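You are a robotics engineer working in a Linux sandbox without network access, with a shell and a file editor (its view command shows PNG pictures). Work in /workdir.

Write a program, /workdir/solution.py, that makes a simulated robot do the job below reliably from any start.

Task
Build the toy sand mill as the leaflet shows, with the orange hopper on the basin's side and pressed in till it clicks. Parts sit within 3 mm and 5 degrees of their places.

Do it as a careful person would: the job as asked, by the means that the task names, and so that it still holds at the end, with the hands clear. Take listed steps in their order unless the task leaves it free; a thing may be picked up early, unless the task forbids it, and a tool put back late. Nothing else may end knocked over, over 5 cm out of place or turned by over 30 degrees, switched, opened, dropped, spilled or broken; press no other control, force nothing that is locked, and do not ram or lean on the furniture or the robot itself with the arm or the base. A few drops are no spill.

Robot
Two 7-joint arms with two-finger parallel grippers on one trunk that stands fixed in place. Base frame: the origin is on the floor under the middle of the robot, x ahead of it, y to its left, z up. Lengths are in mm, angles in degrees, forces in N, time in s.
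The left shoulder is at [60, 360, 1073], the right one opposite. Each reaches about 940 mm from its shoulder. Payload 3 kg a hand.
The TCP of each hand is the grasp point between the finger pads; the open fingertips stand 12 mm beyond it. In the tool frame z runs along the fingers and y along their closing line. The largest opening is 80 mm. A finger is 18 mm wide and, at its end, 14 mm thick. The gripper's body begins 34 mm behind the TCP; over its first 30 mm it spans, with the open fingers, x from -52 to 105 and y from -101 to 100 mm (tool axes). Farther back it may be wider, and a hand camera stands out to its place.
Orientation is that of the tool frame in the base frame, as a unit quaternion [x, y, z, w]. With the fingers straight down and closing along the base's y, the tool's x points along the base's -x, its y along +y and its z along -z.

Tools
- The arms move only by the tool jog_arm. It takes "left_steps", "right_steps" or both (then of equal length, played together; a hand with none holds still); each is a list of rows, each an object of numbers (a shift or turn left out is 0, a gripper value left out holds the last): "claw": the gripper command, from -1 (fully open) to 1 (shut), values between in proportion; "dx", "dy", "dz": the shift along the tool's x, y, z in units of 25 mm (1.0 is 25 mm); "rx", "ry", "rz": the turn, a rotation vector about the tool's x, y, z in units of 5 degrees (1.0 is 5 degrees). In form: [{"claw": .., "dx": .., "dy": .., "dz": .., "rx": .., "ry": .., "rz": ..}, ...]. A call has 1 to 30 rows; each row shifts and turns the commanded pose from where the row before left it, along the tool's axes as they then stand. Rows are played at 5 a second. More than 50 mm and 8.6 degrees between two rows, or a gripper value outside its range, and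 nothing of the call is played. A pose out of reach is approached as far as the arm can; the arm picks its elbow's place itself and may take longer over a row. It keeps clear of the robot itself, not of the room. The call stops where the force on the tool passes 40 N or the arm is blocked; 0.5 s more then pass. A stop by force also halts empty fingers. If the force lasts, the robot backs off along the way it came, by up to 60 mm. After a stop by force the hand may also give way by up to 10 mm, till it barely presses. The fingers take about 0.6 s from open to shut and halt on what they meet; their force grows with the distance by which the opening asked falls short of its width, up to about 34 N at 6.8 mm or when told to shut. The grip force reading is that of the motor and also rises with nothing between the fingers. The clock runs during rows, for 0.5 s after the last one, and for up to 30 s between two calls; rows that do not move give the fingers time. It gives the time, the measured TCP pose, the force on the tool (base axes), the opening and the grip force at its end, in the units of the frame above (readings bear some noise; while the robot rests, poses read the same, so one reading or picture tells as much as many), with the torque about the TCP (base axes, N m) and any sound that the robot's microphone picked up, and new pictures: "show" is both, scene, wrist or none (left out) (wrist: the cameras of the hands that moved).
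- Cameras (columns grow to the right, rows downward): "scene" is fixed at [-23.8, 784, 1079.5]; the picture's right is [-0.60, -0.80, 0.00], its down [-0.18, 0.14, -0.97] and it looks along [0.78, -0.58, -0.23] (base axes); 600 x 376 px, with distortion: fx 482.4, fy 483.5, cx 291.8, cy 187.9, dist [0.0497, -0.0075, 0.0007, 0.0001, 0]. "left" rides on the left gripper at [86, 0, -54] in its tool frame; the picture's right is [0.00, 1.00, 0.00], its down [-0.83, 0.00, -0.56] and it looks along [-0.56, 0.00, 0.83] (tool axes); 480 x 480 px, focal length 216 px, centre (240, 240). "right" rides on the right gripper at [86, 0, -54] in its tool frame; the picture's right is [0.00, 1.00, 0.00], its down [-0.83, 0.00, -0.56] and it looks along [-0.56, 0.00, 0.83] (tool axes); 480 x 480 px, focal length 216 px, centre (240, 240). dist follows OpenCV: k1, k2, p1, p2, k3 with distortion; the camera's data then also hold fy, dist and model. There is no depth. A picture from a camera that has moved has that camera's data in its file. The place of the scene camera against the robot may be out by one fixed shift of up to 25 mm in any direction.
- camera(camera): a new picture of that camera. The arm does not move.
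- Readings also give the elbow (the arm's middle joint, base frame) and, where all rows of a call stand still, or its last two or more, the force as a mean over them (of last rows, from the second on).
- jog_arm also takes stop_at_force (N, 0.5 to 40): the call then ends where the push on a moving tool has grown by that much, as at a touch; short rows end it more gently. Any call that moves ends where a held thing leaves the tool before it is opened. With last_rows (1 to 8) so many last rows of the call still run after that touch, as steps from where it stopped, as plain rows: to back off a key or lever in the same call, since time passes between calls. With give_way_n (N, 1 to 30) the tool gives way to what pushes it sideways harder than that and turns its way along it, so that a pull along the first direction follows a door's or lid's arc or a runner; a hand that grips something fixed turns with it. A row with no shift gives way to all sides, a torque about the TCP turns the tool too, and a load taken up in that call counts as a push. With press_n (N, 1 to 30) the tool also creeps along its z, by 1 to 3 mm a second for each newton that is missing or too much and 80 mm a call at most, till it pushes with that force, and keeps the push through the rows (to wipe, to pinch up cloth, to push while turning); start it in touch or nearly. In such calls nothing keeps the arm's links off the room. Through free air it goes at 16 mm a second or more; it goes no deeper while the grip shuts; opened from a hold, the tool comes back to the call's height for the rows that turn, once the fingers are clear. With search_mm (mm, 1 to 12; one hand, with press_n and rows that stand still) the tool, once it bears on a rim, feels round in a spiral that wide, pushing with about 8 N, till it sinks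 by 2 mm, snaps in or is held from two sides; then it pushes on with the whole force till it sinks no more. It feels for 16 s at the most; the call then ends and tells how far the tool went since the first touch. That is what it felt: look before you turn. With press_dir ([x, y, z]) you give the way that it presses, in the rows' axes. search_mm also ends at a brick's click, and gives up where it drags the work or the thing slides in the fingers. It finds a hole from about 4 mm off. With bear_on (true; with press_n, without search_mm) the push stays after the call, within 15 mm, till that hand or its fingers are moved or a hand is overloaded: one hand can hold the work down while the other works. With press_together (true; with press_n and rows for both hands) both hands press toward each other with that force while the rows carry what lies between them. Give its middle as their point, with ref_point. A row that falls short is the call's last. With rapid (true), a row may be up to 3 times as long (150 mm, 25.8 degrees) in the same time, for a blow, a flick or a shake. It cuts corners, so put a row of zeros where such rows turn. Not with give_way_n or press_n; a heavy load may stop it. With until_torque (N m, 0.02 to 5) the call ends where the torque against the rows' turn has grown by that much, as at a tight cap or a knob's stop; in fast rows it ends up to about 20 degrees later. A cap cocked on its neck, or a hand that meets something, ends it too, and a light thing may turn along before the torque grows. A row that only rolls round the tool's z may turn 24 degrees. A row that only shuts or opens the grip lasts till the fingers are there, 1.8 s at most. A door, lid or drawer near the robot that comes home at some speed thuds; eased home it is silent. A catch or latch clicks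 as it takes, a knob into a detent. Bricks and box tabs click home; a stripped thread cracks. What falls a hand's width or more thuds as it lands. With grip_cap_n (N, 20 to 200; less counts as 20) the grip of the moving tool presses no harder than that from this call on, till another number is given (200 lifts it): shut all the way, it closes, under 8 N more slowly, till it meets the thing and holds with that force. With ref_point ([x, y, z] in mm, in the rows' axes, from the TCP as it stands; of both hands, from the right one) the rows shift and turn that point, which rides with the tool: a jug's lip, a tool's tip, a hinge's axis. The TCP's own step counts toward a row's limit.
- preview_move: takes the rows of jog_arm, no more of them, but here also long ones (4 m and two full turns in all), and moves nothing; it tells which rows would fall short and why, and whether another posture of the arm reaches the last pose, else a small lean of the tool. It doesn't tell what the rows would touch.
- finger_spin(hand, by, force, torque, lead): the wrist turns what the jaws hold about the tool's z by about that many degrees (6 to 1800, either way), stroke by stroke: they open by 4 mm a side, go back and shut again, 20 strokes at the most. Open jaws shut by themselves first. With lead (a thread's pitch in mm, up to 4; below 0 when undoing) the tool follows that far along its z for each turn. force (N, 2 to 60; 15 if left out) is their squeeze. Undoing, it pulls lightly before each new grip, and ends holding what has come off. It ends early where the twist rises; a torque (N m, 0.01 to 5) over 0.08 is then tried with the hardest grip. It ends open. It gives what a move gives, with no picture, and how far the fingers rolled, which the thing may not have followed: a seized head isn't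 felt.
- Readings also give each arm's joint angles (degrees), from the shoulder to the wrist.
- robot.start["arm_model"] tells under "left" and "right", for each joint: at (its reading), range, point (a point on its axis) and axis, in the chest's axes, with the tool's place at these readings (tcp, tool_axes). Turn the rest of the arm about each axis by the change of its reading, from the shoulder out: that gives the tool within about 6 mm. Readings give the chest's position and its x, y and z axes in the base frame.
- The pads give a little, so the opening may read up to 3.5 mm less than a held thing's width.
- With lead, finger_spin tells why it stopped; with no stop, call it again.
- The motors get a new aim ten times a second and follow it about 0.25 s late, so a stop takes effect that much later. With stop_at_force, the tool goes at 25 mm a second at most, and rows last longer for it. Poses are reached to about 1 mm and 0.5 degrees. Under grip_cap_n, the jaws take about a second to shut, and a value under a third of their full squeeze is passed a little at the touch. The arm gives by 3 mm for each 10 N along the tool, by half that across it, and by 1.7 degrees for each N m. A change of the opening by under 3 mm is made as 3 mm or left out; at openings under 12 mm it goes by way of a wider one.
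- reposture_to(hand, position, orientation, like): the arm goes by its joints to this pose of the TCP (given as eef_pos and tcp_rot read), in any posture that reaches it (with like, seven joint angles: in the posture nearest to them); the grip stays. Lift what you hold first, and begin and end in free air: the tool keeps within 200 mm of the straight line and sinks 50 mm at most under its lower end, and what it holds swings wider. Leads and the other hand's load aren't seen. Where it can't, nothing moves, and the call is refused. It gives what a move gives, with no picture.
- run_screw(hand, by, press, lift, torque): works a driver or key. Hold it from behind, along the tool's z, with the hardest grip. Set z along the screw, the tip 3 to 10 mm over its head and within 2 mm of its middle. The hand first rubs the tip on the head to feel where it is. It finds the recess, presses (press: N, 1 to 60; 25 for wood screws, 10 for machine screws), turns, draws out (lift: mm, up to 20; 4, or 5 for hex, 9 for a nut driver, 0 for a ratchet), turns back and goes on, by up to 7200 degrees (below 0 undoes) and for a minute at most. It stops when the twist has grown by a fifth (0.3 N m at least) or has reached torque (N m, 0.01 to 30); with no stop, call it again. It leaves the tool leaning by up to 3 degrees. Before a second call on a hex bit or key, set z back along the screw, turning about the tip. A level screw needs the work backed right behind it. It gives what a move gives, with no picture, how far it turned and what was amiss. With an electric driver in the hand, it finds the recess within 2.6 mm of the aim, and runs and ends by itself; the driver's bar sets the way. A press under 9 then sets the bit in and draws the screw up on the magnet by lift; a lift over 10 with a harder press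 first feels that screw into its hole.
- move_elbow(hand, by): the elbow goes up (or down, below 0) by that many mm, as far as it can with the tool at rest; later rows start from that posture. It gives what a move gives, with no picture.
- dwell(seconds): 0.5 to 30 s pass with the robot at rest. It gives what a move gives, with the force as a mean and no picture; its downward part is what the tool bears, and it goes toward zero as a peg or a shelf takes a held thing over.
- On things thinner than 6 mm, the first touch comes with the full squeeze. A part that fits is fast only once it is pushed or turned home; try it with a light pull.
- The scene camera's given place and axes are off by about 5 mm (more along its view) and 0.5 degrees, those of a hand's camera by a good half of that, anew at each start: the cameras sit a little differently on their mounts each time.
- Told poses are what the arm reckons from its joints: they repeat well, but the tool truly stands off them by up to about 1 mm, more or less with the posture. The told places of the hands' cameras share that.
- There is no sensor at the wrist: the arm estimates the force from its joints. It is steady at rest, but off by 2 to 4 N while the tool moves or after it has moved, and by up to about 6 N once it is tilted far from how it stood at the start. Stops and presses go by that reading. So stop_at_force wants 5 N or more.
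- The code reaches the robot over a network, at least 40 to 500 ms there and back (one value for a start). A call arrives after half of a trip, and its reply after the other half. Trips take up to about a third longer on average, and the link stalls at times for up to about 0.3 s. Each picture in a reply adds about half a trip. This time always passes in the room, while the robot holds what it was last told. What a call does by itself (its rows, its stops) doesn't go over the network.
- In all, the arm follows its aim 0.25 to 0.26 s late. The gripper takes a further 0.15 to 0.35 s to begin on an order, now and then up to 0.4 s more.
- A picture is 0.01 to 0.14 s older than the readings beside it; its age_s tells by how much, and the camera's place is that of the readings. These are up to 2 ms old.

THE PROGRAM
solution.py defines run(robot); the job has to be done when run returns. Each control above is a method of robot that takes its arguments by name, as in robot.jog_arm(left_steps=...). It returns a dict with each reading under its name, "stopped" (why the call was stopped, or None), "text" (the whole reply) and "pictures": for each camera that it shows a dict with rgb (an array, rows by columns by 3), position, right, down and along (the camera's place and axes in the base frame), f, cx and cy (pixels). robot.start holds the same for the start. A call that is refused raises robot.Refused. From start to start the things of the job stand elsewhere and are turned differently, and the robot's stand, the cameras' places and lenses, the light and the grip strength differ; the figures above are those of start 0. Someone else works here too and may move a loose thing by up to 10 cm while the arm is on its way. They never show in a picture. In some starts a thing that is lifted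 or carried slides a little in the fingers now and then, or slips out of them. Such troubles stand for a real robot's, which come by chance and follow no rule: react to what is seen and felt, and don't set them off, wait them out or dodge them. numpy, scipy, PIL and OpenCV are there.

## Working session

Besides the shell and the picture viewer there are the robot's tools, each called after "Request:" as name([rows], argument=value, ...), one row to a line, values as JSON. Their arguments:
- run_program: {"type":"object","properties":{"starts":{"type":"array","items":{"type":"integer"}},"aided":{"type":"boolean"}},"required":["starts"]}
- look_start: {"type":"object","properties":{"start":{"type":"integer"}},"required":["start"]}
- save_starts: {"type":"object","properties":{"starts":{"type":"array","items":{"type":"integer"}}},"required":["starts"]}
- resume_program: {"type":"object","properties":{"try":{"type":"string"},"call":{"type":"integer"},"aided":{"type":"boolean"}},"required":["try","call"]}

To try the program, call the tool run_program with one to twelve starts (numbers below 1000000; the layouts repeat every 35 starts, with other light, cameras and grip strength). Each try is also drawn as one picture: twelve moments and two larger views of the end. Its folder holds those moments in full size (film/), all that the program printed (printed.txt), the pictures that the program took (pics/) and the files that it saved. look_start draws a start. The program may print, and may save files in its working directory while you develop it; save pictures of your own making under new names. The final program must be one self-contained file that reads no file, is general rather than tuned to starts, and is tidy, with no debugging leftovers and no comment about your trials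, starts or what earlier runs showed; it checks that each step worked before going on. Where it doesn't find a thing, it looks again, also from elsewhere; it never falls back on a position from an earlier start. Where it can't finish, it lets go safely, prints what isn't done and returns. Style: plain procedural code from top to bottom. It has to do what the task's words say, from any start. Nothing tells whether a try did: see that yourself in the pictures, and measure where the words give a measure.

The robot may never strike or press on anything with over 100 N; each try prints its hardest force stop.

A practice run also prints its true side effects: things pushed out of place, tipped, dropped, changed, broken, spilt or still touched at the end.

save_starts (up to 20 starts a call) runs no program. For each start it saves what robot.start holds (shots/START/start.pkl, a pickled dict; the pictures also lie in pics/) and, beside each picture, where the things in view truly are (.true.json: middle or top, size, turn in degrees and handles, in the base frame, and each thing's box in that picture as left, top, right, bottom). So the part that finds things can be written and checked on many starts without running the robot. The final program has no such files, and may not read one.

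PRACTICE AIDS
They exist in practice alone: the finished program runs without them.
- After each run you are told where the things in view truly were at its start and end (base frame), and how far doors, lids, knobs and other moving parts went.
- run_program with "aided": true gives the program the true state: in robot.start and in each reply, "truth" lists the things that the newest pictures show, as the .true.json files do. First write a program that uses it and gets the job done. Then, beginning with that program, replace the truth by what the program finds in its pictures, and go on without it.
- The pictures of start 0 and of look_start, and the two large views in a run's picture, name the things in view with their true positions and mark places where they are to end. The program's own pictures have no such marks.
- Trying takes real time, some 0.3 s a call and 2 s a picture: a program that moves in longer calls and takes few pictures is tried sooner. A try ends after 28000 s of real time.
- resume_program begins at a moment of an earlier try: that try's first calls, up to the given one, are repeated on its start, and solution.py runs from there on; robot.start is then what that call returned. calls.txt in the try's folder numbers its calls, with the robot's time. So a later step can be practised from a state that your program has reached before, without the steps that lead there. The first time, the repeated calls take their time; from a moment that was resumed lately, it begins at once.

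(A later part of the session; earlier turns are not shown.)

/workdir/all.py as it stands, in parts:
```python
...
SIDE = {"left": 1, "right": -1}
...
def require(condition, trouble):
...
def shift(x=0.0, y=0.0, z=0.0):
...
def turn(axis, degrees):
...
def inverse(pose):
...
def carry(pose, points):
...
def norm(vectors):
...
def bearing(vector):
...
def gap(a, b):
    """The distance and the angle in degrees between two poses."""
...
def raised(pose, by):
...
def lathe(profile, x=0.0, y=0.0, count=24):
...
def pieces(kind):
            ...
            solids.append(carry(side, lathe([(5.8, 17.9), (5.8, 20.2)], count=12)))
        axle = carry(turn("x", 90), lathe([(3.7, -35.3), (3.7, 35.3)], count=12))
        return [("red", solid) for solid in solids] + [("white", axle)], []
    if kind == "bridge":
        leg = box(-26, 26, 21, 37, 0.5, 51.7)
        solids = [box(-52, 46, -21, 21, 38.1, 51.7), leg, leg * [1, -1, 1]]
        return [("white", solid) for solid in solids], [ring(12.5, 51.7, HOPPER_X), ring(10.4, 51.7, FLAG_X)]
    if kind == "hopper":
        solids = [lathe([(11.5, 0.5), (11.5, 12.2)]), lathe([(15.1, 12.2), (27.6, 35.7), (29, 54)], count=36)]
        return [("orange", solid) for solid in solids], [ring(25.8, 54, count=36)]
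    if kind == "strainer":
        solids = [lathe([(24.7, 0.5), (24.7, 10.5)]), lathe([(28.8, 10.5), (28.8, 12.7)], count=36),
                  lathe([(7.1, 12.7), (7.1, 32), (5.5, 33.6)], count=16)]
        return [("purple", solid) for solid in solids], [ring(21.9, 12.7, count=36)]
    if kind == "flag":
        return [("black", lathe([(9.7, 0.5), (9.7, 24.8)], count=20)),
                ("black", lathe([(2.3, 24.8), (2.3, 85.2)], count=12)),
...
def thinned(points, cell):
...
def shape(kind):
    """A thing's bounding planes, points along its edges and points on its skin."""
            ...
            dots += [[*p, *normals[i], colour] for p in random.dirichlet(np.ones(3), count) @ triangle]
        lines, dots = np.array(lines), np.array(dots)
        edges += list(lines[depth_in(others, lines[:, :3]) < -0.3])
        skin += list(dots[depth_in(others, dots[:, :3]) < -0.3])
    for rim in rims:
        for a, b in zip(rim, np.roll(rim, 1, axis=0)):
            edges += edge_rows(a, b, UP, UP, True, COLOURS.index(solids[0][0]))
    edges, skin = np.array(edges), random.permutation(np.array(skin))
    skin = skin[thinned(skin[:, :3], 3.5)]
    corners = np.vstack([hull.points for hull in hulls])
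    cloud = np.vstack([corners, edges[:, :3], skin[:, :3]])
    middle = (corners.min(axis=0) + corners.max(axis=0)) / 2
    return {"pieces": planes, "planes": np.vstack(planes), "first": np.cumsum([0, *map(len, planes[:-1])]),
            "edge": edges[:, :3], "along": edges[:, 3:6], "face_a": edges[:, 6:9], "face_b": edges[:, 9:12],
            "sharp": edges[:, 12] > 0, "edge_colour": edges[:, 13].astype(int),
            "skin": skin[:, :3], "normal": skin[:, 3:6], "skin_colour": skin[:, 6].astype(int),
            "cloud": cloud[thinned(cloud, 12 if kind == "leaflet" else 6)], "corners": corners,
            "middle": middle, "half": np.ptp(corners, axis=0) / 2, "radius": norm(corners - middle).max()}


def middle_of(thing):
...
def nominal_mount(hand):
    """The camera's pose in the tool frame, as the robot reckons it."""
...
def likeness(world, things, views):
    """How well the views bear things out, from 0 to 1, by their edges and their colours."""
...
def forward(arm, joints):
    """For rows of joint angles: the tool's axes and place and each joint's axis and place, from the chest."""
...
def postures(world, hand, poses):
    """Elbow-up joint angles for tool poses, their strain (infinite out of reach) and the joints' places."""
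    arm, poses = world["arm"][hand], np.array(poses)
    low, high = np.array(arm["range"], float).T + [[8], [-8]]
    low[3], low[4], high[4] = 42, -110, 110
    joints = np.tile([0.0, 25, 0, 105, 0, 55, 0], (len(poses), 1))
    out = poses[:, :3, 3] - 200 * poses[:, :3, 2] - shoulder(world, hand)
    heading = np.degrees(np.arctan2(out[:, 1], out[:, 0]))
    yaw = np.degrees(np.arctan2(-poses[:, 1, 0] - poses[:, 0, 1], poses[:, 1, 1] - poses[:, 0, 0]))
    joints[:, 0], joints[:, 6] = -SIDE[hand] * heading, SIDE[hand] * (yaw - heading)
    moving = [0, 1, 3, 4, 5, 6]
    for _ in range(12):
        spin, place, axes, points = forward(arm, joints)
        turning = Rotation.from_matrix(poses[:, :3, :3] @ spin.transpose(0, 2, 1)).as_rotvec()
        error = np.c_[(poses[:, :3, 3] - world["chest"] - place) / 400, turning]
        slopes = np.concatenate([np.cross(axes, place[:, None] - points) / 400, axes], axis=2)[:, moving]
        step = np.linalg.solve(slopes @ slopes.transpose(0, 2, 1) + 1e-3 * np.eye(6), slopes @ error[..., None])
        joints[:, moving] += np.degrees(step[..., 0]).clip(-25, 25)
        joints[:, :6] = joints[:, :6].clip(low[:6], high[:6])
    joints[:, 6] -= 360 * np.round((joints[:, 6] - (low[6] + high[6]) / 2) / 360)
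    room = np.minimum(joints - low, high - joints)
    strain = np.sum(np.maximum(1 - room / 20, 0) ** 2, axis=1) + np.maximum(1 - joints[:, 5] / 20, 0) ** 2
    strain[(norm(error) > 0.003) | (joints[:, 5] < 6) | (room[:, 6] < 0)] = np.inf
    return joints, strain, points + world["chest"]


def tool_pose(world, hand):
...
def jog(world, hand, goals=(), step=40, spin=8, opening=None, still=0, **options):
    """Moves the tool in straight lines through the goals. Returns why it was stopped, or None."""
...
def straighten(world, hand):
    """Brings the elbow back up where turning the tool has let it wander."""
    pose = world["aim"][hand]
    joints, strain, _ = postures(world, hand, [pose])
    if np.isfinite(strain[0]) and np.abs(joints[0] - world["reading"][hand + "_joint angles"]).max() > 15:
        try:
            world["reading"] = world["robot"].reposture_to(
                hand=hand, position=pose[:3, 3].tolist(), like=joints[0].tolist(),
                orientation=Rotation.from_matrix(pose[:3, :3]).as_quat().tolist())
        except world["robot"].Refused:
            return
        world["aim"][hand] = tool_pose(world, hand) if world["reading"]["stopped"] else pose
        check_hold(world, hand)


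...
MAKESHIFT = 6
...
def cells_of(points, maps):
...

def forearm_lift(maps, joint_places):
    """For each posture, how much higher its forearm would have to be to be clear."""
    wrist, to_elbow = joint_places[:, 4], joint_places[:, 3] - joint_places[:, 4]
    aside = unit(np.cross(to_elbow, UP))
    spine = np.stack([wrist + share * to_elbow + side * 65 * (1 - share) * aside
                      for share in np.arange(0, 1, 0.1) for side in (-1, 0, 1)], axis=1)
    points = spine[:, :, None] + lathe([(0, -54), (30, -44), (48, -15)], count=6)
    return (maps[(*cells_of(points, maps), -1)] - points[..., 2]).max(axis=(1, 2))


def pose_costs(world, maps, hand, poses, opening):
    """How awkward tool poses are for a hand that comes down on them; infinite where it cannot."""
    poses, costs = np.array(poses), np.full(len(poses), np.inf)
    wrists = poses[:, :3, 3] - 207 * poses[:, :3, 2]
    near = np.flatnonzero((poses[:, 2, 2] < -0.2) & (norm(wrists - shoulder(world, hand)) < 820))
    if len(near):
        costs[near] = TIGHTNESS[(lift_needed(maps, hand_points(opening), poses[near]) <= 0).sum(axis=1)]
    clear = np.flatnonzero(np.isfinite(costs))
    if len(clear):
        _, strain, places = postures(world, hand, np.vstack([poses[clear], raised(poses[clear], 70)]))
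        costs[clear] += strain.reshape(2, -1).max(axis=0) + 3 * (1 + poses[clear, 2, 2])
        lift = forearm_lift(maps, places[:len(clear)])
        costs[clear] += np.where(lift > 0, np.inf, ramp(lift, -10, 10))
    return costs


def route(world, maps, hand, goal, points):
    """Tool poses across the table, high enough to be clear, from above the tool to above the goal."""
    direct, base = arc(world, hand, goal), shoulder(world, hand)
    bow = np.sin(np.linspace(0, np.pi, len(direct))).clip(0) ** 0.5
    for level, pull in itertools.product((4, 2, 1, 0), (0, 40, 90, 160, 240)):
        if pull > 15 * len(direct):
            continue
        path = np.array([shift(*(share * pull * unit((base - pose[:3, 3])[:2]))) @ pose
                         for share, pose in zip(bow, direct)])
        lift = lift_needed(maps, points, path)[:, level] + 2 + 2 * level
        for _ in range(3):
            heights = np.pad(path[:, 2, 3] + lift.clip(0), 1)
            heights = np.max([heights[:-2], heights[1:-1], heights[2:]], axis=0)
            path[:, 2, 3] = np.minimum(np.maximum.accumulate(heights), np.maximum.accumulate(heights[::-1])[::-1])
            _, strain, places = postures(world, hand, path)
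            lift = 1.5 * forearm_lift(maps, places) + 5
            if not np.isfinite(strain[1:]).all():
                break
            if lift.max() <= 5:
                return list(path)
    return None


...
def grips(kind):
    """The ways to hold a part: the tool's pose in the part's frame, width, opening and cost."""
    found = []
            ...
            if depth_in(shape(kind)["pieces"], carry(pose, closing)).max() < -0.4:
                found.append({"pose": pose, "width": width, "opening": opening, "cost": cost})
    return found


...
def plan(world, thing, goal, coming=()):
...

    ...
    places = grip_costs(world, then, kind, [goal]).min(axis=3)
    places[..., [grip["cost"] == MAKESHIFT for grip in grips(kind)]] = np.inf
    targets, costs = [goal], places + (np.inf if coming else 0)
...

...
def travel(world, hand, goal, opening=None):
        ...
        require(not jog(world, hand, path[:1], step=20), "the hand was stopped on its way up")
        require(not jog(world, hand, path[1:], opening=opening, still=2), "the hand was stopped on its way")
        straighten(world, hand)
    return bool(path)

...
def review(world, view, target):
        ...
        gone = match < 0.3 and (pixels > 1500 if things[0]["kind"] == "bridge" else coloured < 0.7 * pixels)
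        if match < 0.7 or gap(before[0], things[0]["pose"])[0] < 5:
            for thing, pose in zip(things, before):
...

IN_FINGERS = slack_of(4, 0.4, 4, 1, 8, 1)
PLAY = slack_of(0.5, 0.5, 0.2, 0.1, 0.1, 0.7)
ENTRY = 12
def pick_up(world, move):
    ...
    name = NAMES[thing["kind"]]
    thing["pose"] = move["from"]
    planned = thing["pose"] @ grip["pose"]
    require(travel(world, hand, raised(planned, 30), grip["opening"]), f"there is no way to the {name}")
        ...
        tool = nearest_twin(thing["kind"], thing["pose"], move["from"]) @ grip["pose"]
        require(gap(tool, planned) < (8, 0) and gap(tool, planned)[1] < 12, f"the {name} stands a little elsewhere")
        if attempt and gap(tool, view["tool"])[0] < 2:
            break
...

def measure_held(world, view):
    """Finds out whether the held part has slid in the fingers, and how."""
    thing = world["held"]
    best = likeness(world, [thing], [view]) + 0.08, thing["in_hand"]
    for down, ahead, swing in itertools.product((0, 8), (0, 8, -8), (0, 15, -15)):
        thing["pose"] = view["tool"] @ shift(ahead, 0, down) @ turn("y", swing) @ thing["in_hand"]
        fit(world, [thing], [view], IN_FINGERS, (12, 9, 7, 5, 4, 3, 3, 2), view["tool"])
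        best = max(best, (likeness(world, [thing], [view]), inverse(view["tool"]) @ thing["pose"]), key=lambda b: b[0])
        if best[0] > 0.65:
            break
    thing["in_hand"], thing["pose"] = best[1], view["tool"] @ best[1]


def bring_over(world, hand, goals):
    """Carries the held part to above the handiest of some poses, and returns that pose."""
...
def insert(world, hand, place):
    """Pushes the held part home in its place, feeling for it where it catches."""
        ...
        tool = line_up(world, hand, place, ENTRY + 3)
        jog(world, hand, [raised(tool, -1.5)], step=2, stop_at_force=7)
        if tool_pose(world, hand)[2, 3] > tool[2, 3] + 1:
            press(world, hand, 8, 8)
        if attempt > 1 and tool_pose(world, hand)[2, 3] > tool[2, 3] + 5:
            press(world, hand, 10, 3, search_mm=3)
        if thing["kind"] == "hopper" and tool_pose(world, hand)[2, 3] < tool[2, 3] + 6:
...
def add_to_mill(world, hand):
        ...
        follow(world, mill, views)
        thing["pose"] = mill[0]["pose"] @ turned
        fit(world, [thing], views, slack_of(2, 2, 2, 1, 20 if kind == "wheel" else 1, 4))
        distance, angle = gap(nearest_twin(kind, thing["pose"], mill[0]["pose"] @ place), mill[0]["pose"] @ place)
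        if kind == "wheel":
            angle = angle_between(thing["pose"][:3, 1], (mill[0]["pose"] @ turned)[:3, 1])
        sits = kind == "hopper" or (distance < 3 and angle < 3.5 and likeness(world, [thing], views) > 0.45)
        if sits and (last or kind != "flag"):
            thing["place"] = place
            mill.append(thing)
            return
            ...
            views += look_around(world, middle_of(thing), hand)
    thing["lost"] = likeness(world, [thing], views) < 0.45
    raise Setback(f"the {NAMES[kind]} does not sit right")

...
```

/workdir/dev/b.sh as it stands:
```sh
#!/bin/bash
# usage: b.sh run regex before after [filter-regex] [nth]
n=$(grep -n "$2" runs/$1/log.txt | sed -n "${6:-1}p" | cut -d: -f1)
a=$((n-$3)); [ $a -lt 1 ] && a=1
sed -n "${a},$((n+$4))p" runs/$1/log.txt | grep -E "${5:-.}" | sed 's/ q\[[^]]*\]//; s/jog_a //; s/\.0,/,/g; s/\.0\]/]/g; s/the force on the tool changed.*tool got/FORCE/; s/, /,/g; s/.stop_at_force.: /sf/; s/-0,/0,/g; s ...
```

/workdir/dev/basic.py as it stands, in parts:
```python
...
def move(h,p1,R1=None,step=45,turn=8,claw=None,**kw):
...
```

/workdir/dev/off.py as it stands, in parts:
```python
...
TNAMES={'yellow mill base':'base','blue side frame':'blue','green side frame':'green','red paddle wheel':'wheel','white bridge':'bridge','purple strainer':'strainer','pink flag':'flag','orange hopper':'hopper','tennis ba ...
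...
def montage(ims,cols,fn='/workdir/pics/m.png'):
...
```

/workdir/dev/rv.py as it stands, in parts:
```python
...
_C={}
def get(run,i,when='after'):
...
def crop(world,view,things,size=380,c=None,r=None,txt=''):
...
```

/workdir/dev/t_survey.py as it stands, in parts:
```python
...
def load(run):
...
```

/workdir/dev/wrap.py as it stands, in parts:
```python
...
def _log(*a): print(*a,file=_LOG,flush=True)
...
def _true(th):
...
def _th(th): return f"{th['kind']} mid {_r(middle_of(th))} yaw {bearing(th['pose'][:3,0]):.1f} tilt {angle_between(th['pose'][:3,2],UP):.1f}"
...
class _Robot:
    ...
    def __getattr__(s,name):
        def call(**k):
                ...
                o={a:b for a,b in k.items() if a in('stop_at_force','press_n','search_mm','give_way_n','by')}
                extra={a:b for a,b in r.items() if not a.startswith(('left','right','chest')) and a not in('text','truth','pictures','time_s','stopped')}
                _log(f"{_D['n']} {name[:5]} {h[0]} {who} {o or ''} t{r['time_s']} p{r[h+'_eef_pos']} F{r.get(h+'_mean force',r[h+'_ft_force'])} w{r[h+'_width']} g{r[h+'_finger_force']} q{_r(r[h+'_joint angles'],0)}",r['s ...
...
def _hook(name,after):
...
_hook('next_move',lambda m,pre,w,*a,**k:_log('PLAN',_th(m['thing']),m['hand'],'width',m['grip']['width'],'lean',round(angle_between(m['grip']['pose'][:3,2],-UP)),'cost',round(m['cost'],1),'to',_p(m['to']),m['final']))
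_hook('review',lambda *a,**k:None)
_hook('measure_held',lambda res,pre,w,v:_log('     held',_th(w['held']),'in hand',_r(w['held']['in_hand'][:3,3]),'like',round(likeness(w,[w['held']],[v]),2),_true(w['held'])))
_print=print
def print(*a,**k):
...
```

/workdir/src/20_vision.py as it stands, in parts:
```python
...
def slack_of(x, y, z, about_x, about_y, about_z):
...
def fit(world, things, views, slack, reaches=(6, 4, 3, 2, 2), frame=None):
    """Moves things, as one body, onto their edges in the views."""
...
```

View /workdir/runs/010_start1/film.png

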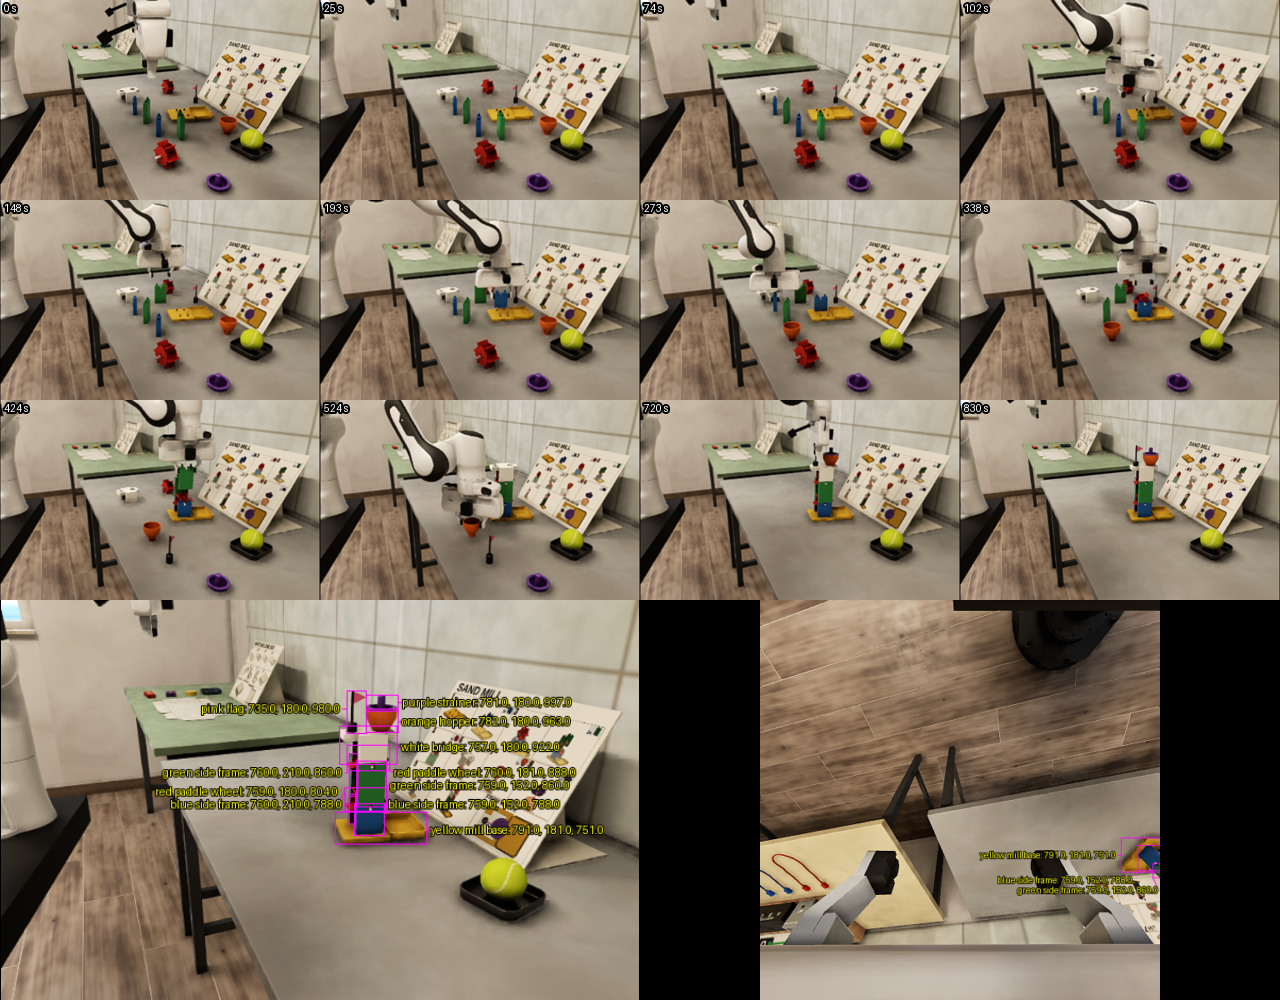

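```bash
cd /workdir && dev/b.sh 010_start14 "PLAN hopper" 0 22; export OMP_NUM_THREADS=1 OPENBLAS_NUM_THREADS=1; i=$(dev/b.sh 010_start14 "PLAN hopper" 0 22 PIC | head -1 | cut -d' ' -f3); python3 dev/rv.py 010_start14 "[$i,$i+1,$i+2,$i+3]" hopper
```

```text
PLAN hopper mid [683.3,-243.6,774.2] yaw 2.0 tilt 0.0 right width 58 lean 30 cost 0.8 to [713.9,147.4,944] yaw -90.3 tilt 0.0 True
195 l travel<park  t483.1 p[714,171.4,1014.3] F[0.5,0.5,0.1] w80.0 g0.1  
196 l travel<park  t488.1 p[351,479.7,1109.2] F[-0.9,1.01,0.58] w80.0 g0.0  
197 r travel<pick_up  t489.3 p[350.1,-479.7,1104.4] F[0.49,-1.2,0.57] w80.0 g0.1  
198 r travel<pick_up  t494.7 p[683,-243.3,852.6] F[0.11,-1.66,1.46] w74.0 g0.0  
199 PIC 57 right pick_up<build
     fit follow pick_up 1 hopper mid [682.2,-243.1,774.5] yaw 139.4 tilt 0.0 moved [-1.1,0.6,0.3] [0,0,2.3] like 0.54 | true [682,-244,774] yaw 163.0 tilt 0 z [747,801]
200 r pick_up<build {sf8} t499.0 p[682.3,-243.1,796] F[-0.2,-1,2.4] w74.0 g0.1  
201 PIC 58 right pick_up<build
     fit follow pick_up 1 hopper mid [682.3,-243.1,774.8] yaw 140.0 tilt 0.0 moved [0.1,-0.1,0.6] [0,0,0.7] like 0.54 | true [682,-244,774] yaw 163.0 tilt 0 z [747,801]
202 r set_fingers<pick_up  t502.2 p[681.9,-243.1,795.9] F[-0.42,-1.09,2.37] w57.6 g31.8  
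203 r pick_up<build  t503.8 p[681.7,-243.3,811.4] F[0.1,-1.6,0.9] w57.6 g32.1  
204 r travel<bring_over  t505.0 p[682,-243.6,823.1] F[0.4,-1.1,1.2] w57.6 g31.4  
205 r travel<bring_over  t509.9 p[713.6,146.9,1034.5] F[0.17,-0.53,2.8] w57.6 g31.9  
206 repos r travel<bring_over  t511.7 p[713.9,146.9,1033.2] F[0.8,-0.2,1.4] w57.6 g31.7  
207 PIC 59 right line_up<insert
     held hopper mid [712.3,147.4,1011.1] yaw 179.9 tilt 2.7 in hand [-27,0,41.3] like 0.66 | true [714,147,1011] yaw -158.0 tilt 0 z [984,1038]
     fit follow locate 8 base mid [714.6,140,759.9] yaw -90.3 tilt 0.0 moved [0.8,2.2,0.5] [0,0,0] like 0.51 | true [714,140,759] yaw -91.0 tilt 0 z [747,772]
     fit locate line_up 1 bridge mid [714.6,174.6,931.7] yaw -90.4 tilt 0.1 moved [-0.1,0,0.2] [0,0,-0.1] like 0.94 | true [715,174,931] yaw -90.0 tilt 0 z [905,957]
208 r line_up<insert {sf7} t515.0 p[714.8,149.6,1010.9] F[0.7,0.1,3.1] w57.6 g32.2  
209 PIC 60 right line_up<insert
     held hopper mid [714.5,150.1,988.9] yaw 179.5 tilt 0.2 in hand [-27,0,41.3] like 0.62 | true [716,150,989] yaw -158.0 tilt 3 z [960,1018]
     fit follow locate 8 base mid [714.6,140.2,759.9] yaw -90.3 tilt 0.0 moved [0,0.3,0.4] [0,0,0] like 0.5 | true [714,140,759] yaw -91.0 tilt 0 z [747,772]
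```

View /workdir/pics/m.png

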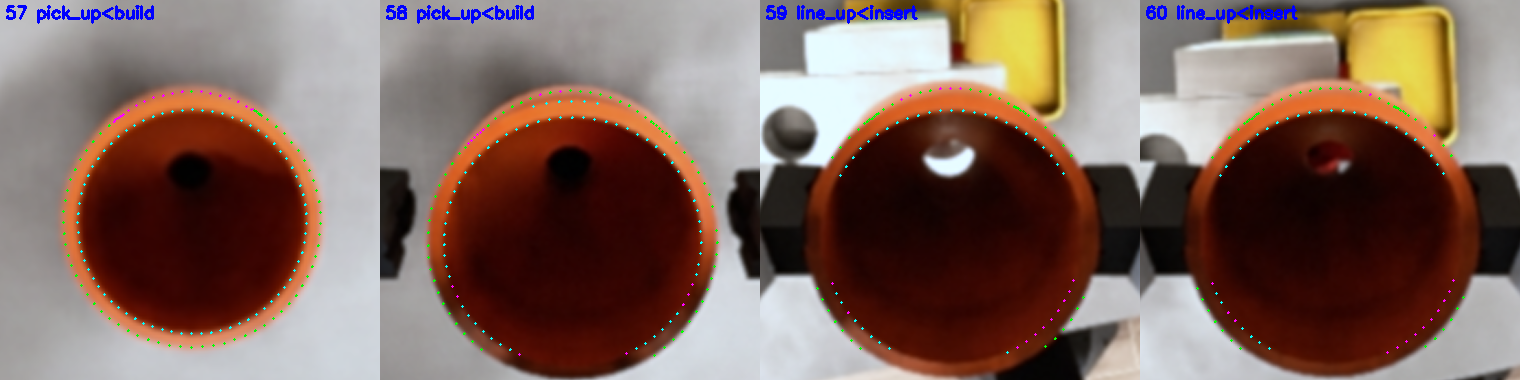

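```bash
cd /workdir && cat > dev/hop.py <<'E'
import sys; sys.path.insert(0,'/workdir/dev')
from rv import *
import rv
ims=[]
for run in ('010_start0','010_start1','010_start14'):
    get(run,0); P=rv._C[run][1]; n=0
    for i,d in enumerate(P):
        if not d['who'].startswith('pick_up'): continue
        th=[t for t in d['before']['things'] if t['kind']=='hopper'][0]
        if norm(middle_of(th)-d['pic']['position'])<125:
            w,v,d=get(run,i); th=[t for t in w['things'] if t['kind']=='hopper'][0]
            if gap(th['pose'],v['tool'])[0]>55: continue
            ims.append(crop(w,v,[th],480,txt=f"{run} {i} {likeness(w,[th],[v]):.2f}"))
montage(ims[:6],3)
E
export OMP_NUM_THREADS=1 OPENBLAS_NUM_THREADS=1; python3 dev/hop.py
```

```text
(no output)
```

View /workdir/pics/m.png

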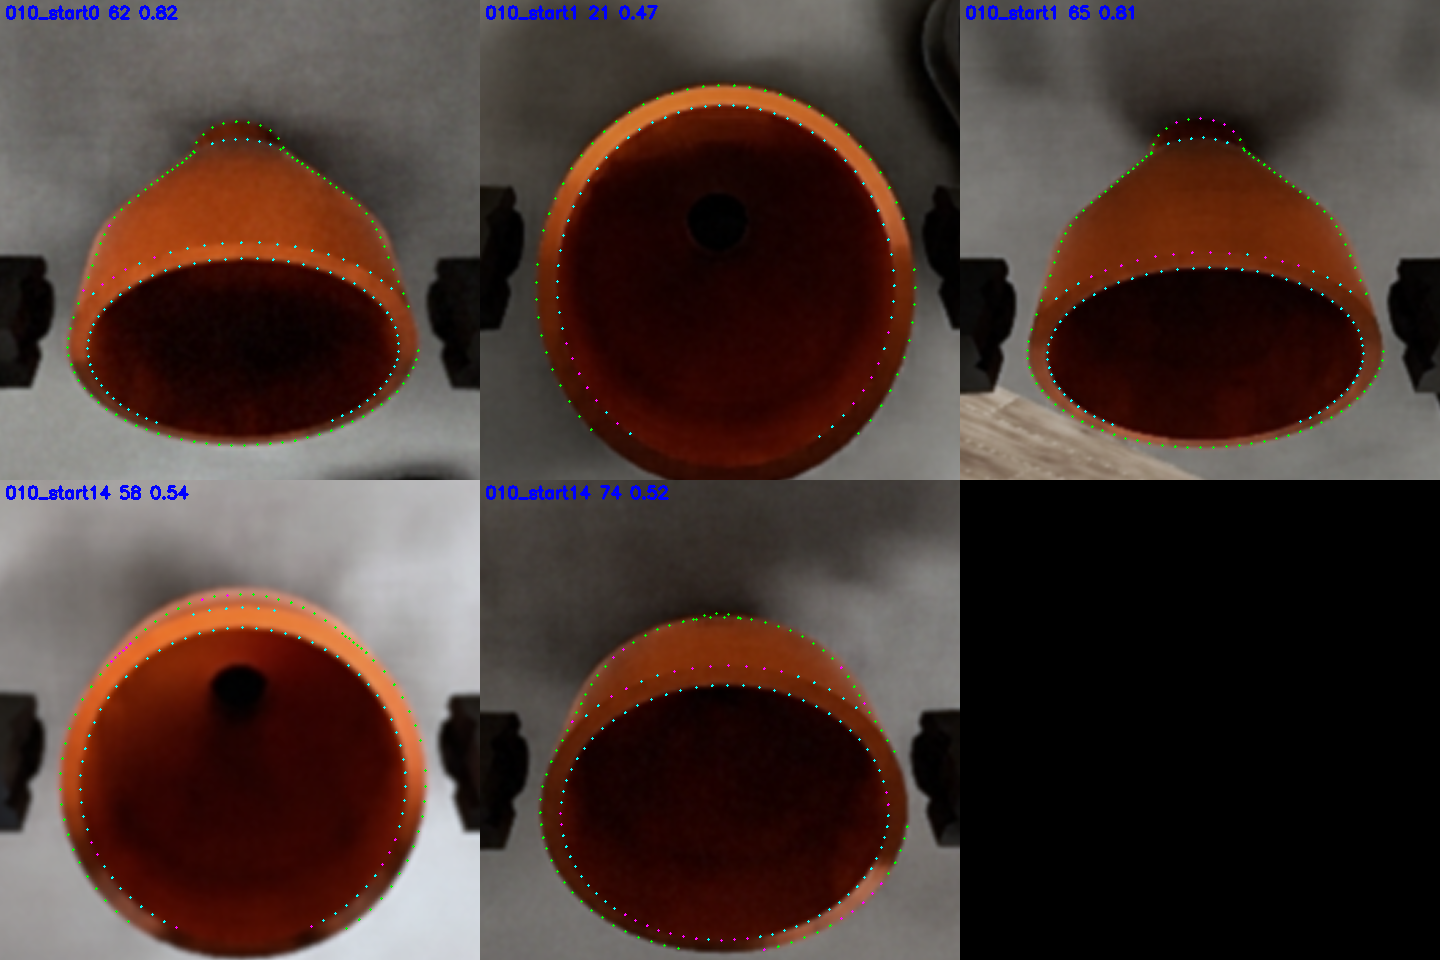

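```bash
cd /workdir && cat > dev/events.py <<'E'
"""list jumps of loose things and slides in hand from logged truth"""
import sys; sys.path.insert(0,'/workdir/dev')
from off import *
for run in sys.argv[1:]:
    s,P=pickle.load(open(f'{run}/pics.pkl','rb')); known=[]; out=[]; prev=None
    for i,d in enumerate(P):
        p=d['pic']; told=shift(*p['position']); told[:3,:3]=np.c_[p['right'],p['down'],p['along']]; tool=told@inverse(nominal_mount(d['hand']))
        T=[t for t in d['truth'] or [] if t['name'] in TNAMES]
        sn=d['before']
        if sn['held']:
            th=sn['things'][sn['held'][0]]; c=[t for t in T if TNAMES[t['name']]==th['kind']]
            if c:
                t=min(c,key=lambda t:norm(t['centre']-tool[:3,3])); rel=carry(inverse(tool),t['centre'])
                ref=prev if prev is not None else carry(th['in_hand'],shape(th['kind'])['middle'])
                if norm(rel-ref)>2.5: out.append(f"pic{i} slide {th['kind']} {(rel-ref).round(1)} tilt {t['tilt']}")
                prev=rel
        else: prev=None
        if i<8: continue
        for k,th in enumerate(sn['things']):
            if k in sn['held'] or th['lost'] or th['kind'] in('leaflet',): continue
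            c=[t for t in T if TNAMES[t['name']]==th['kind']]
            same=[o for o in sn['things'] if o['kind']==th['kind']]
            for t in c:
                ds=[norm(t['centre']-middle_of(o)) if not any(o is sn['things'][h] for h in sn['held']) else max(0,norm(t['centre']-tool[:3,3])-60) for o in same]
                if min(ds)>6 and same[int(np.argmin(ds))] is th and (k,tuple(t['centre'])) not in known:
                    known.append((k,tuple(t['centre']))); out.append(f"pic{i} {d['who']} off {th['kind']} {middle_of(th).round()}->{t['centre']} yaw {bearing(th['pose'][:3,0]):.0f}->{t['yaw']} tilt {t['tilt']} tool {tool[:3,3].round()}")
    print(run.split('/')[-1],*out,sep='\n  ')
E
python3 dev/events.py runs/010_* runs/009_*
```

```text
010_start0
010_start1
  pic70 pick_up<build off strainer [ 738. -237.  755.]->[682.0, -318.0, 755.0] yaw 4->122.0 tilt 0 tool [ 738. -237.  766.]
  pic100 slide flag [ 3.4 -1.1 -1.9] tilt 3
010_start14
  pic11 line_up<insert off green [599. 172. 795.]->[592.0, 172.0, 794.0] yaw -39->-43.0 tilt 0 tool [742. 170. 828.]
010_start2
  pic47 slide wheel [-0.3 -2.6  2.5] tilt 4
009_start4
009_start7
  pic86 put_down<run off strainer [ 623. -100.  999.]->[630.0, -97.0, 1000.0] yaw -160->18.0 tilt 5 tool [ 683.  -77. 1002.]
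```

```bash
cd /workdir && dev/b.sh 009_start7 "PIC 86" 22 12 "PLAN|PIC|^[0-9]" ; python3 - <<'E'
import pickle
s,P=pickle.load(open('/workdir/runs/009_start7/pics.pkl','rb'))
for i in range(80,len(P)):
    print(i,[(t['name'][-6:],t['centre'],t['tilt']) for t in P[i]['truth'] if t['name'] in('purple strainer','orange hopper','white bridge')])
E
```

```text
267 r pick_up<run {sf12} t425.9 p[612.9,112.7,804.5] F[0.3,-0.9,1.9] w20.0 g0.1  {"right joints allow a turn about the tool's z of": [300,-70]}
268 PIC 81 right pick_up<run
269 r set_fingers<pick_up  t427.8 p[612.9,113,804.5] F[0.36,-0.79,1.9] w5.0 g31.5  {"right joints allow a turn about the tool's z of": [300,-70]}
270 r pick_up<run  t429.3 p[612.8,113.1,829.5] F[0.2,-1.2,-0.7] w5.0 g30.9  {"right joints allow a turn about the tool's z of": [300,-70]}
271 PIC 82 right pick_up<run
272 r travel<put_down  t430.6 p[612.6,112.8,849.1] F[-0.2,-1,0] w5.0 g31.1  {"right joints allow a turn about the tool's z of": [300,-70]}
273 r travel<put_down  t434.0 p[675.9,-79.6,1086.6] F[0.8,-0.6,0.5] w5.0 g31.5  {"right joints allow a turn about the tool's z of": [310,-30]}
274 r travel<put_down  t435.4 p[676,-79.7,1030.6] F[0.9,-0.5,0.9] w5.0 g31.0  {"right joints allow a turn about the tool's z of": [310,-30]}
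275 PIC 83 right put_down<run
276 r put_down<run  t437.0 p[679.3,-78.6,1018.8] F[0,-1.2,2] w5.0 g30.6  {"right joints allow a turn about the tool's z of": [310,-40]}
277 PIC 84 right put_down<run
278 r put_down<run  t438.4 p[682,-77.3,1019.3] F[-1.2,-0.8,0.1] w5.0 g31.2  {"right joints allow a turn about the tool's z of": [310,-40]}
279 PIC 85 right put_down<run
280 r put_down<run {sf7} t441.6 p[681.8,-77.5,1003.9] F[0,-0.9,3.9] w5.0 g31.1 stopped in row 9 (right hand): FORCE"}
281 r put_down<run {'press_n': 12} t444.4 p[682.8,-77.2,1002.3] F[1.82,-0.95,10.26] w5.0 g31.2  {"right joints allow a turn about the tool's z of": [320,-40]}
282 PIC 86 right put_down<run
283 r set_fingers<put_down  t446.9 p[682.5,-77.2,1001.8] F[0.3,-1,2.72] w20.0 g0.0  {"right joints allow a turn about the tool's z of": [320,-40]}
284 r put_down<run  t448.6 p[681.6,-76.5,1047.5] F[-0.4,-1.4,-1.7] w20.0 g0.0  {"right joints allow a turn about the tool's z of": [310,-30]}
285 PIC 87 right put_down<run
286 r travel<park  t449.8 p[681.6,-76.5,1061.6] F[-0.5,-2.3,-1] w20.0 g0.1  {"right joints allow a turn about the tool's z of": [310,-30]}
287 r travel<park  t456.4 p[374.9,-451.4,1102.3] F[1.4,0.3,-0.2] w20.0 g0.1  {"right joints allow a turn about the tool's z of": [210,-230]}
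288 r travel<park  t457.9 p[350.7,-480.1,1104.8] F[0.5,0.7,0.4] w20.0 g0.0  {"right joints allow a turn about the tool's z of": [200,-240]}
289 r travel<park  t458.9 p[350.8,-480.2,1102.7] F[1,0.3,1.4] w20.0 g0.1  {"right joints allow a turn about the tool's z of": [200,-240]}
80 [('bridge', [646.0, -91.0, 922.0], 0), ('rainer', [623.0, -100.0, 996.0], 0), ('hopper', [623.0, -100.0, 962.0], 0)]
81 [('bridge', [646.0, -91.0, 922.0], 0), ('rainer', [623.0, -100.0, 996.0], 0), ('hopper', [623.0, -100.0, 962.0], 0)]
82 [('bridge', [646.0, -91.0, 922.0], 0), ('rainer', [623.0, -100.0, 996.0], 0), ('hopper', [623.0, -100.0, 962.0], 0)]
83 [('bridge', [646.0, -91.0, 922.0], 0), ('rainer', [623.0, -100.0, 996.0], 0), ('hopper', [623.0, -100.0, 962.0], 0)]
84 [('bridge', [646.0, -91.0, 922.0], 0), ('rainer', [623.0, -100.0, 996.0], 0), ('hopper', [623.0, -100.0, 962.0], 0)]
85 [('bridge', [646.0, -91.0, 922.0], 0), ('rainer', [623.0, -100.0, 996.0], 0), ('hopper', [623.0, -100.0, 962.0], 0)]
86 [('bridge', [648.0, -90.0, 923.0], 5), ('rainer', [630.0, -97.0, 1000.0], 5), ('hopper', [628.0, -97.0, 966.0], 5)]
87 [('bridge', [646.0, -91.0, 922.0], 0), ('rainer', [623.0, -100.0, 996.0], 0), ('hopper', [623.0, -100.0, 962.0], 0)]
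```

```bash
cd /workdir && python3 - <<'E'
def sub(p,pairs):
    s=open(p).read()
    for a,b in pairs:
        assert s.count(a)==1,(p,a,s.count(a))
        s=s.replace(a,b)
    open(p,'w').write(s)
def func(p,name,new):
    s=open(p).read(); a=s.index(f'def {name}('); b=s.find('\n\n\n',a); b=len(s.rstrip()) if b<0 else b
    open(p,'w').write(s[:a]+new.strip('\n')+s[b:])
open('dev/ed.py','w').write('''
def sub(p,*pairs):
    p='/workdir/src/'+[f for f in __import__('os').listdir('/workdir/src') if f.startswith(p)][0] if '/' not in p else p
    s=open(p).read()
    for a,b in zip(pairs[::2],pairs[1::2]):
        assert s.count(a)==1,(p,a,s.count(a))
        s=s.replace(a,b)
    open(p,'w').write(s)
def func(name,new):
    import glob
    p=[f for f in glob.glob('/workdir/src/*.py') if f'def {name}(' in open(f).read()][0]
    s=open(p).read(); a=s.index(f'def {name}('); b=s.find('\\n\\n\\n',a); b=len(s.rstrip()) if b<0 else b
    open(p,'w').write(s[:a]+new.strip('\\n')+s[b:] if new else s[:a]+s[b+3:])
''')
E
python3 - <<'E'
import sys; sys.path.insert(0,'/workdir/dev')
from ed import *
sub('10','(15.1, 12.2), (27.6, 35.7), (29, 54)','(15.1, 12.2), (28.6, 37.7), (28.9, 54)',
'''    skin = skin[thinned(skin[:, :3], 3.5)]
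''','''    skin = skin[thinned(skin[:, :3], 3.5)]
    if kind == "hopper":
        skin = skin[(skin[:, 5] < 0.9) | (norm(skin[:, :2]) > 26)]
''')
func('forearm_lift','''
def forearm_lift(world, maps, hand, joints):
    """For each posture, how much higher its forearm, which bulges to one side at the wrist, would have to be."""
    _, _, axes, places = forward(world["arm"][hand], joints)
    wrist, to_elbow = world["chest"] + places[:, 4], places[:, 3] - places[:, 4]
    back, aside = axes[:, 4] * np.sum(axes[:, 4] * to_elbow, axis=1)[:, None], -SIDE[hand] * axes[:, 5]
    shares = np.linspace(0, 1, 11)
    spine = [wrist + share * back + bulge * np.clip(2.2 - 3 * share, 0, 1) * aside
             for share in shares[:9] for bulge in (-10, 40, 90)]
    spine += [wrist + share * to_elbow + side * axes[:, 3] for share in shares[8:] for side in (-55, 0, 55)]
    points = np.stack(spine, axis=1)[:, :, None] + lathe([(0, -54), (30, -44), (48, -15)], count=6)[5:]
    return (maps[(*cells_of(points, maps), -1)] - points[..., 2]).max(axis=(1, 2))
''')
sub('50','''        _, strain, places = postures(world, hand, np.vstack''','''        joints, strain = postures(world, hand, np.vstack''',
'forearm_lift(maps, places[:len(clear)])','forearm_lift(world, maps, hand, joints[:len(clear)])',
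'''            _, strain, places = postures(world, hand, path)
            lift = 1.5 * forearm_lift(maps, places) + 5
''','''            joints, strain = postures(world, hand, path)
            lift = 1.5 * (forearm_lift(world, maps, hand, joints) + 10 + 5 * level) + 5
''',
'''"cost": cost})''','''"cost": cost - min(lean, 0) / 60})''',
'grip["cost"] == MAKESHIFT','grip["cost"] >= MAKESHIFT')
sub('40','''their strain (infinite out of reach) and the joints' places."""''','''and their strain, which is infinite out of reach."""''',
'return joints, strain, points + world["chest"]','return joints, strain',
'joints, strain, _ = postures','joints, strain = postures','.max() > 15','.max() > 10')
sub('60','''        require(not jog(world, hand, path[1:], opening=opening, still=2), "the hand was stopped on its way")
        straighten(world, hand)
''','''        for leg in np.array_split(path[1:], 1 + len(path) // 18):
            require(not jog(world, hand, leg, opening=opening, still=2), "the hand was stopped on its way")
            straighten(world, hand)
''',
'''        require(gap(tool, planned) < (8, 0) and gap(tool, planned)[1] < 12, f"the {name} stands a little elsewhere")
''','''        require(np.all(np.less(gap(tool, planned), (8, 15))), f"the {name} stands a little elsewhere")
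''',
'''gap(before[0], things[0]["pose"])[0] < 5:''','''gap(before[0], things[0]["pose"])[0] < 3:''',
'''IN_FINGERS = slack_of(4, 0.4, 4, 1, 8, 1)
''','',
'''        jog(world, hand, [raised(tool, -1.5)], step=2, stop_at_force=7)
        if tool_pose(world, hand)[2, 3] > tool[2, 3] + 1:
''','''        # The flag's socket overhangs the bridge's legs, so a push on it would tip the bridge.
        spare = 2 * (thing["kind"] == "flag")
        jog(world, hand, [raised(tool, spare - 1.5)], step=2, stop_at_force=7)
        if tool_pose(world, hand)[2, 3] > tool[2, 3] + spare + 1:
''',
'search_mm=3)','search_mm=2 * attempt - 1)',
'''        thing["pose"] = mill[0]["pose"] @ turned
        fit(world, [thing], views, slack_of(2, 2, 2, 1, 20 if kind == "wheel" else 1, 4))
''','''        seated = mill[0]["pose"] @ turned
        guesses = [seated @ turn("y", spin) for spin in (range(0, 60, 8) if kind == "wheel" else [0])]
        match = best_fit(world, thing, views, guesses, slack_of(2, 2, 2, 1, 8 if kind == "wheel" else 1, 4), seated)
''',
'''angle < 3.5 and likeness(world, [thing], views) > 0.45)''','''angle < 3.5 and match > 0.45)''',
'''            thing["place"] = place
''','''            thing["place"] = inverse(mill[0]["pose"]) @ thing["pose"] if kind == "wheel" else place
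''',
'''    thing["lost"] = likeness(world, [thing], views) < 0.45
''','''    thing["lost"] = match < 0.45
''',
'''    thing["pose"] = move["from"]
''','''    thing["pose"] = move["from"]
''')
func('measure_held','''
def measure_held(world, view):
    """Finds out whether the held part has slid in the fingers, and how. A round pin can also roll."""
    thing, tool = world["held"], view["tool"]
    before = likeness(world, [thing], [view])
    guesses = [tool @ shift(ahead, 0, down) @ turn("y", swing) @ thing["in_hand"]
               for down, ahead, swing in itertools.product((0, 8), (0, 8, -8), (0, 15, -15))]
    frame = tool @ turn("y", bearing(thing["in_hand"][[2, 0], 2]))
    rolls = thing["width"] < 10
    match = best_fit(world, thing, [view], guesses, slack_of(4, 0.4, 4, 1, 8, 8 if rolls else 1), frame)
    if match > before + (-0.05 if rolls else 0.08):
        thing["in_hand"] = inverse(tool) @ thing["pose"]
    thing["pose"] = tool @ thing["in_hand"]
''')
s=open('/workdir/src/20_vision.py').read().rstrip('\n')+'''


def best_fit(world, thing, views, guesses, slack, frame):
    """Fits a thing from one guess after another till one convinces, and keeps the best. Returns its likeness."""
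    best = -1, None
    for guess in guesses:
        thing["pose"] = guess
        fit(world, [thing], views, slack, (12, 9, 7, 5, 4, 3, 3, 2), frame)
        best = max(best, (likeness(world, [thing], views), thing["pose"]), key=lambda trial: trial[0])
        if best[0] > 0.7:
            break
    thing["pose"] = best[1]
    return best[0]


'''
open('/workdir/src/20_vision.py','w').write(s)
sub('/workdir/dev/wrap.py',"_hook('review',","_hook('best_fit',lambda res,pre,w,th,*a,**k:_log('     best',_th(th),round(res,2),_true(th)))\n_hook('review',",
"'time_s','stopped')}","'time_s','stopped','stops so far') and not a.startswith('hardest')}\n                if any('leant' in a for a in extra): print(_D['n'],extra)")
E
cd /workdir; export OMP_NUM_THREADS=1 OPENBLAS_NUM_THREADS=1; (timeout 570 python3 dev/t_plan.py $(seq 0 2 34) > /tmp/p0 &  timeout 570 python3 dev/t_plan.py $(seq 1 2 34) > /tmp/p1; wait); cat /tmp/p0 /tmp/p1
```

```text
0 .fla:l5/0/3.2> ....whe:r40/0/2.6> ..... 12 36
2 .blu:l52/15/3.2 ..gre:r52/0/2.7> ...... 11 70
4 .......... 10 14
6 ........str:l14/45/4.9 . 10 16
8 .blu:l52/15/2.2 .str:l14/15/4.3> ....... 11 24
10 .blu:l52/15/3.2> ..fla:l5/15/3.5> ....... 12 53
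12 ....gre:r52/0/2.6> ..hop:l58/0/2.7> .... 12 46
14 .blu:l8/30/10.3> .......str:r14/30/2.7 fla:l5/0/3.4  11 84
16 .......... 10 15
18 .........fla:l5/15/3.6  10 15
20 .......... 10 12
22 ......bri:l74/15/1.6 .str:r14/30/2.6 . 10 12
24 .blu:l52/30/1.8 ........ 10 13
26 ......bri:l74/30/2.0 .str:r14/15/1.6 . 10 13
28 .gre:l52/0/2.9> ......... 11 32
30 .......... 10 17
32 .blu:l16/0/2.9> ......... 11 26
34 .....whe:r40/0/2.6> .hop:l58/0/3.8> ..str:r14/0/3.5> .. 13 40
1 .blu:l52/0/3.1 .fla:l5/15/3.0> .hop:l58/45/7.3> ....str:r14/0/3.5> .. 13 36
3 .blu:l52/0/3.1 .hop:l58/30/4.1> .....str:r14/30/3.0 . 11 20
5 .gre:r52/0/3.3> .....hop:l58/0/3.0> .... 12 28
7 .......hop:r58/30/1.7 .. 10 14
9 .bri:l74/0/3.0> ...gre:r52/0/2.6> ....str:l14/15/1.7 . 12 43
11 .......... 10 13
13 .gre:l16/0/3.1> .......str:r14/0/3.5> .. 12 23
15 .blu:l52/0/3.5> ........fla:l5/15/4.5> . 12 74
17 .blu:r16/0/4.0> ...gre:r16/15/3.3> .....fla:l5/15/2.4  12 78
19 .......... 10 12
21 .blu:l16/15/3.6> ......hop:r58/45/3.2 str:r14/30/2.6 fla:l5/15/1.6  11 23
23 .blu:l16/0/1.9 ........ 10 13
25 .......hop:r58/30/2.2 .. 10 11
27 .blu:l52/45/8.1> ....whe:l40/30/3.5> .bri:l74/0/2.7> .... 13 106
29 .......... 10 12
31 ........str:l14/15/2.2 . 10 14
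33 .blu:l52/15/3.7> ......... 11 24
```

```bash
cd /workdir && cat src/*.py dev/wrap.py > solution.py && python3 -c "import solution" && rm -f log.txt; python3 -m pyflakes solution.py 2>/dev/null | head
```

```text
(no output)
```

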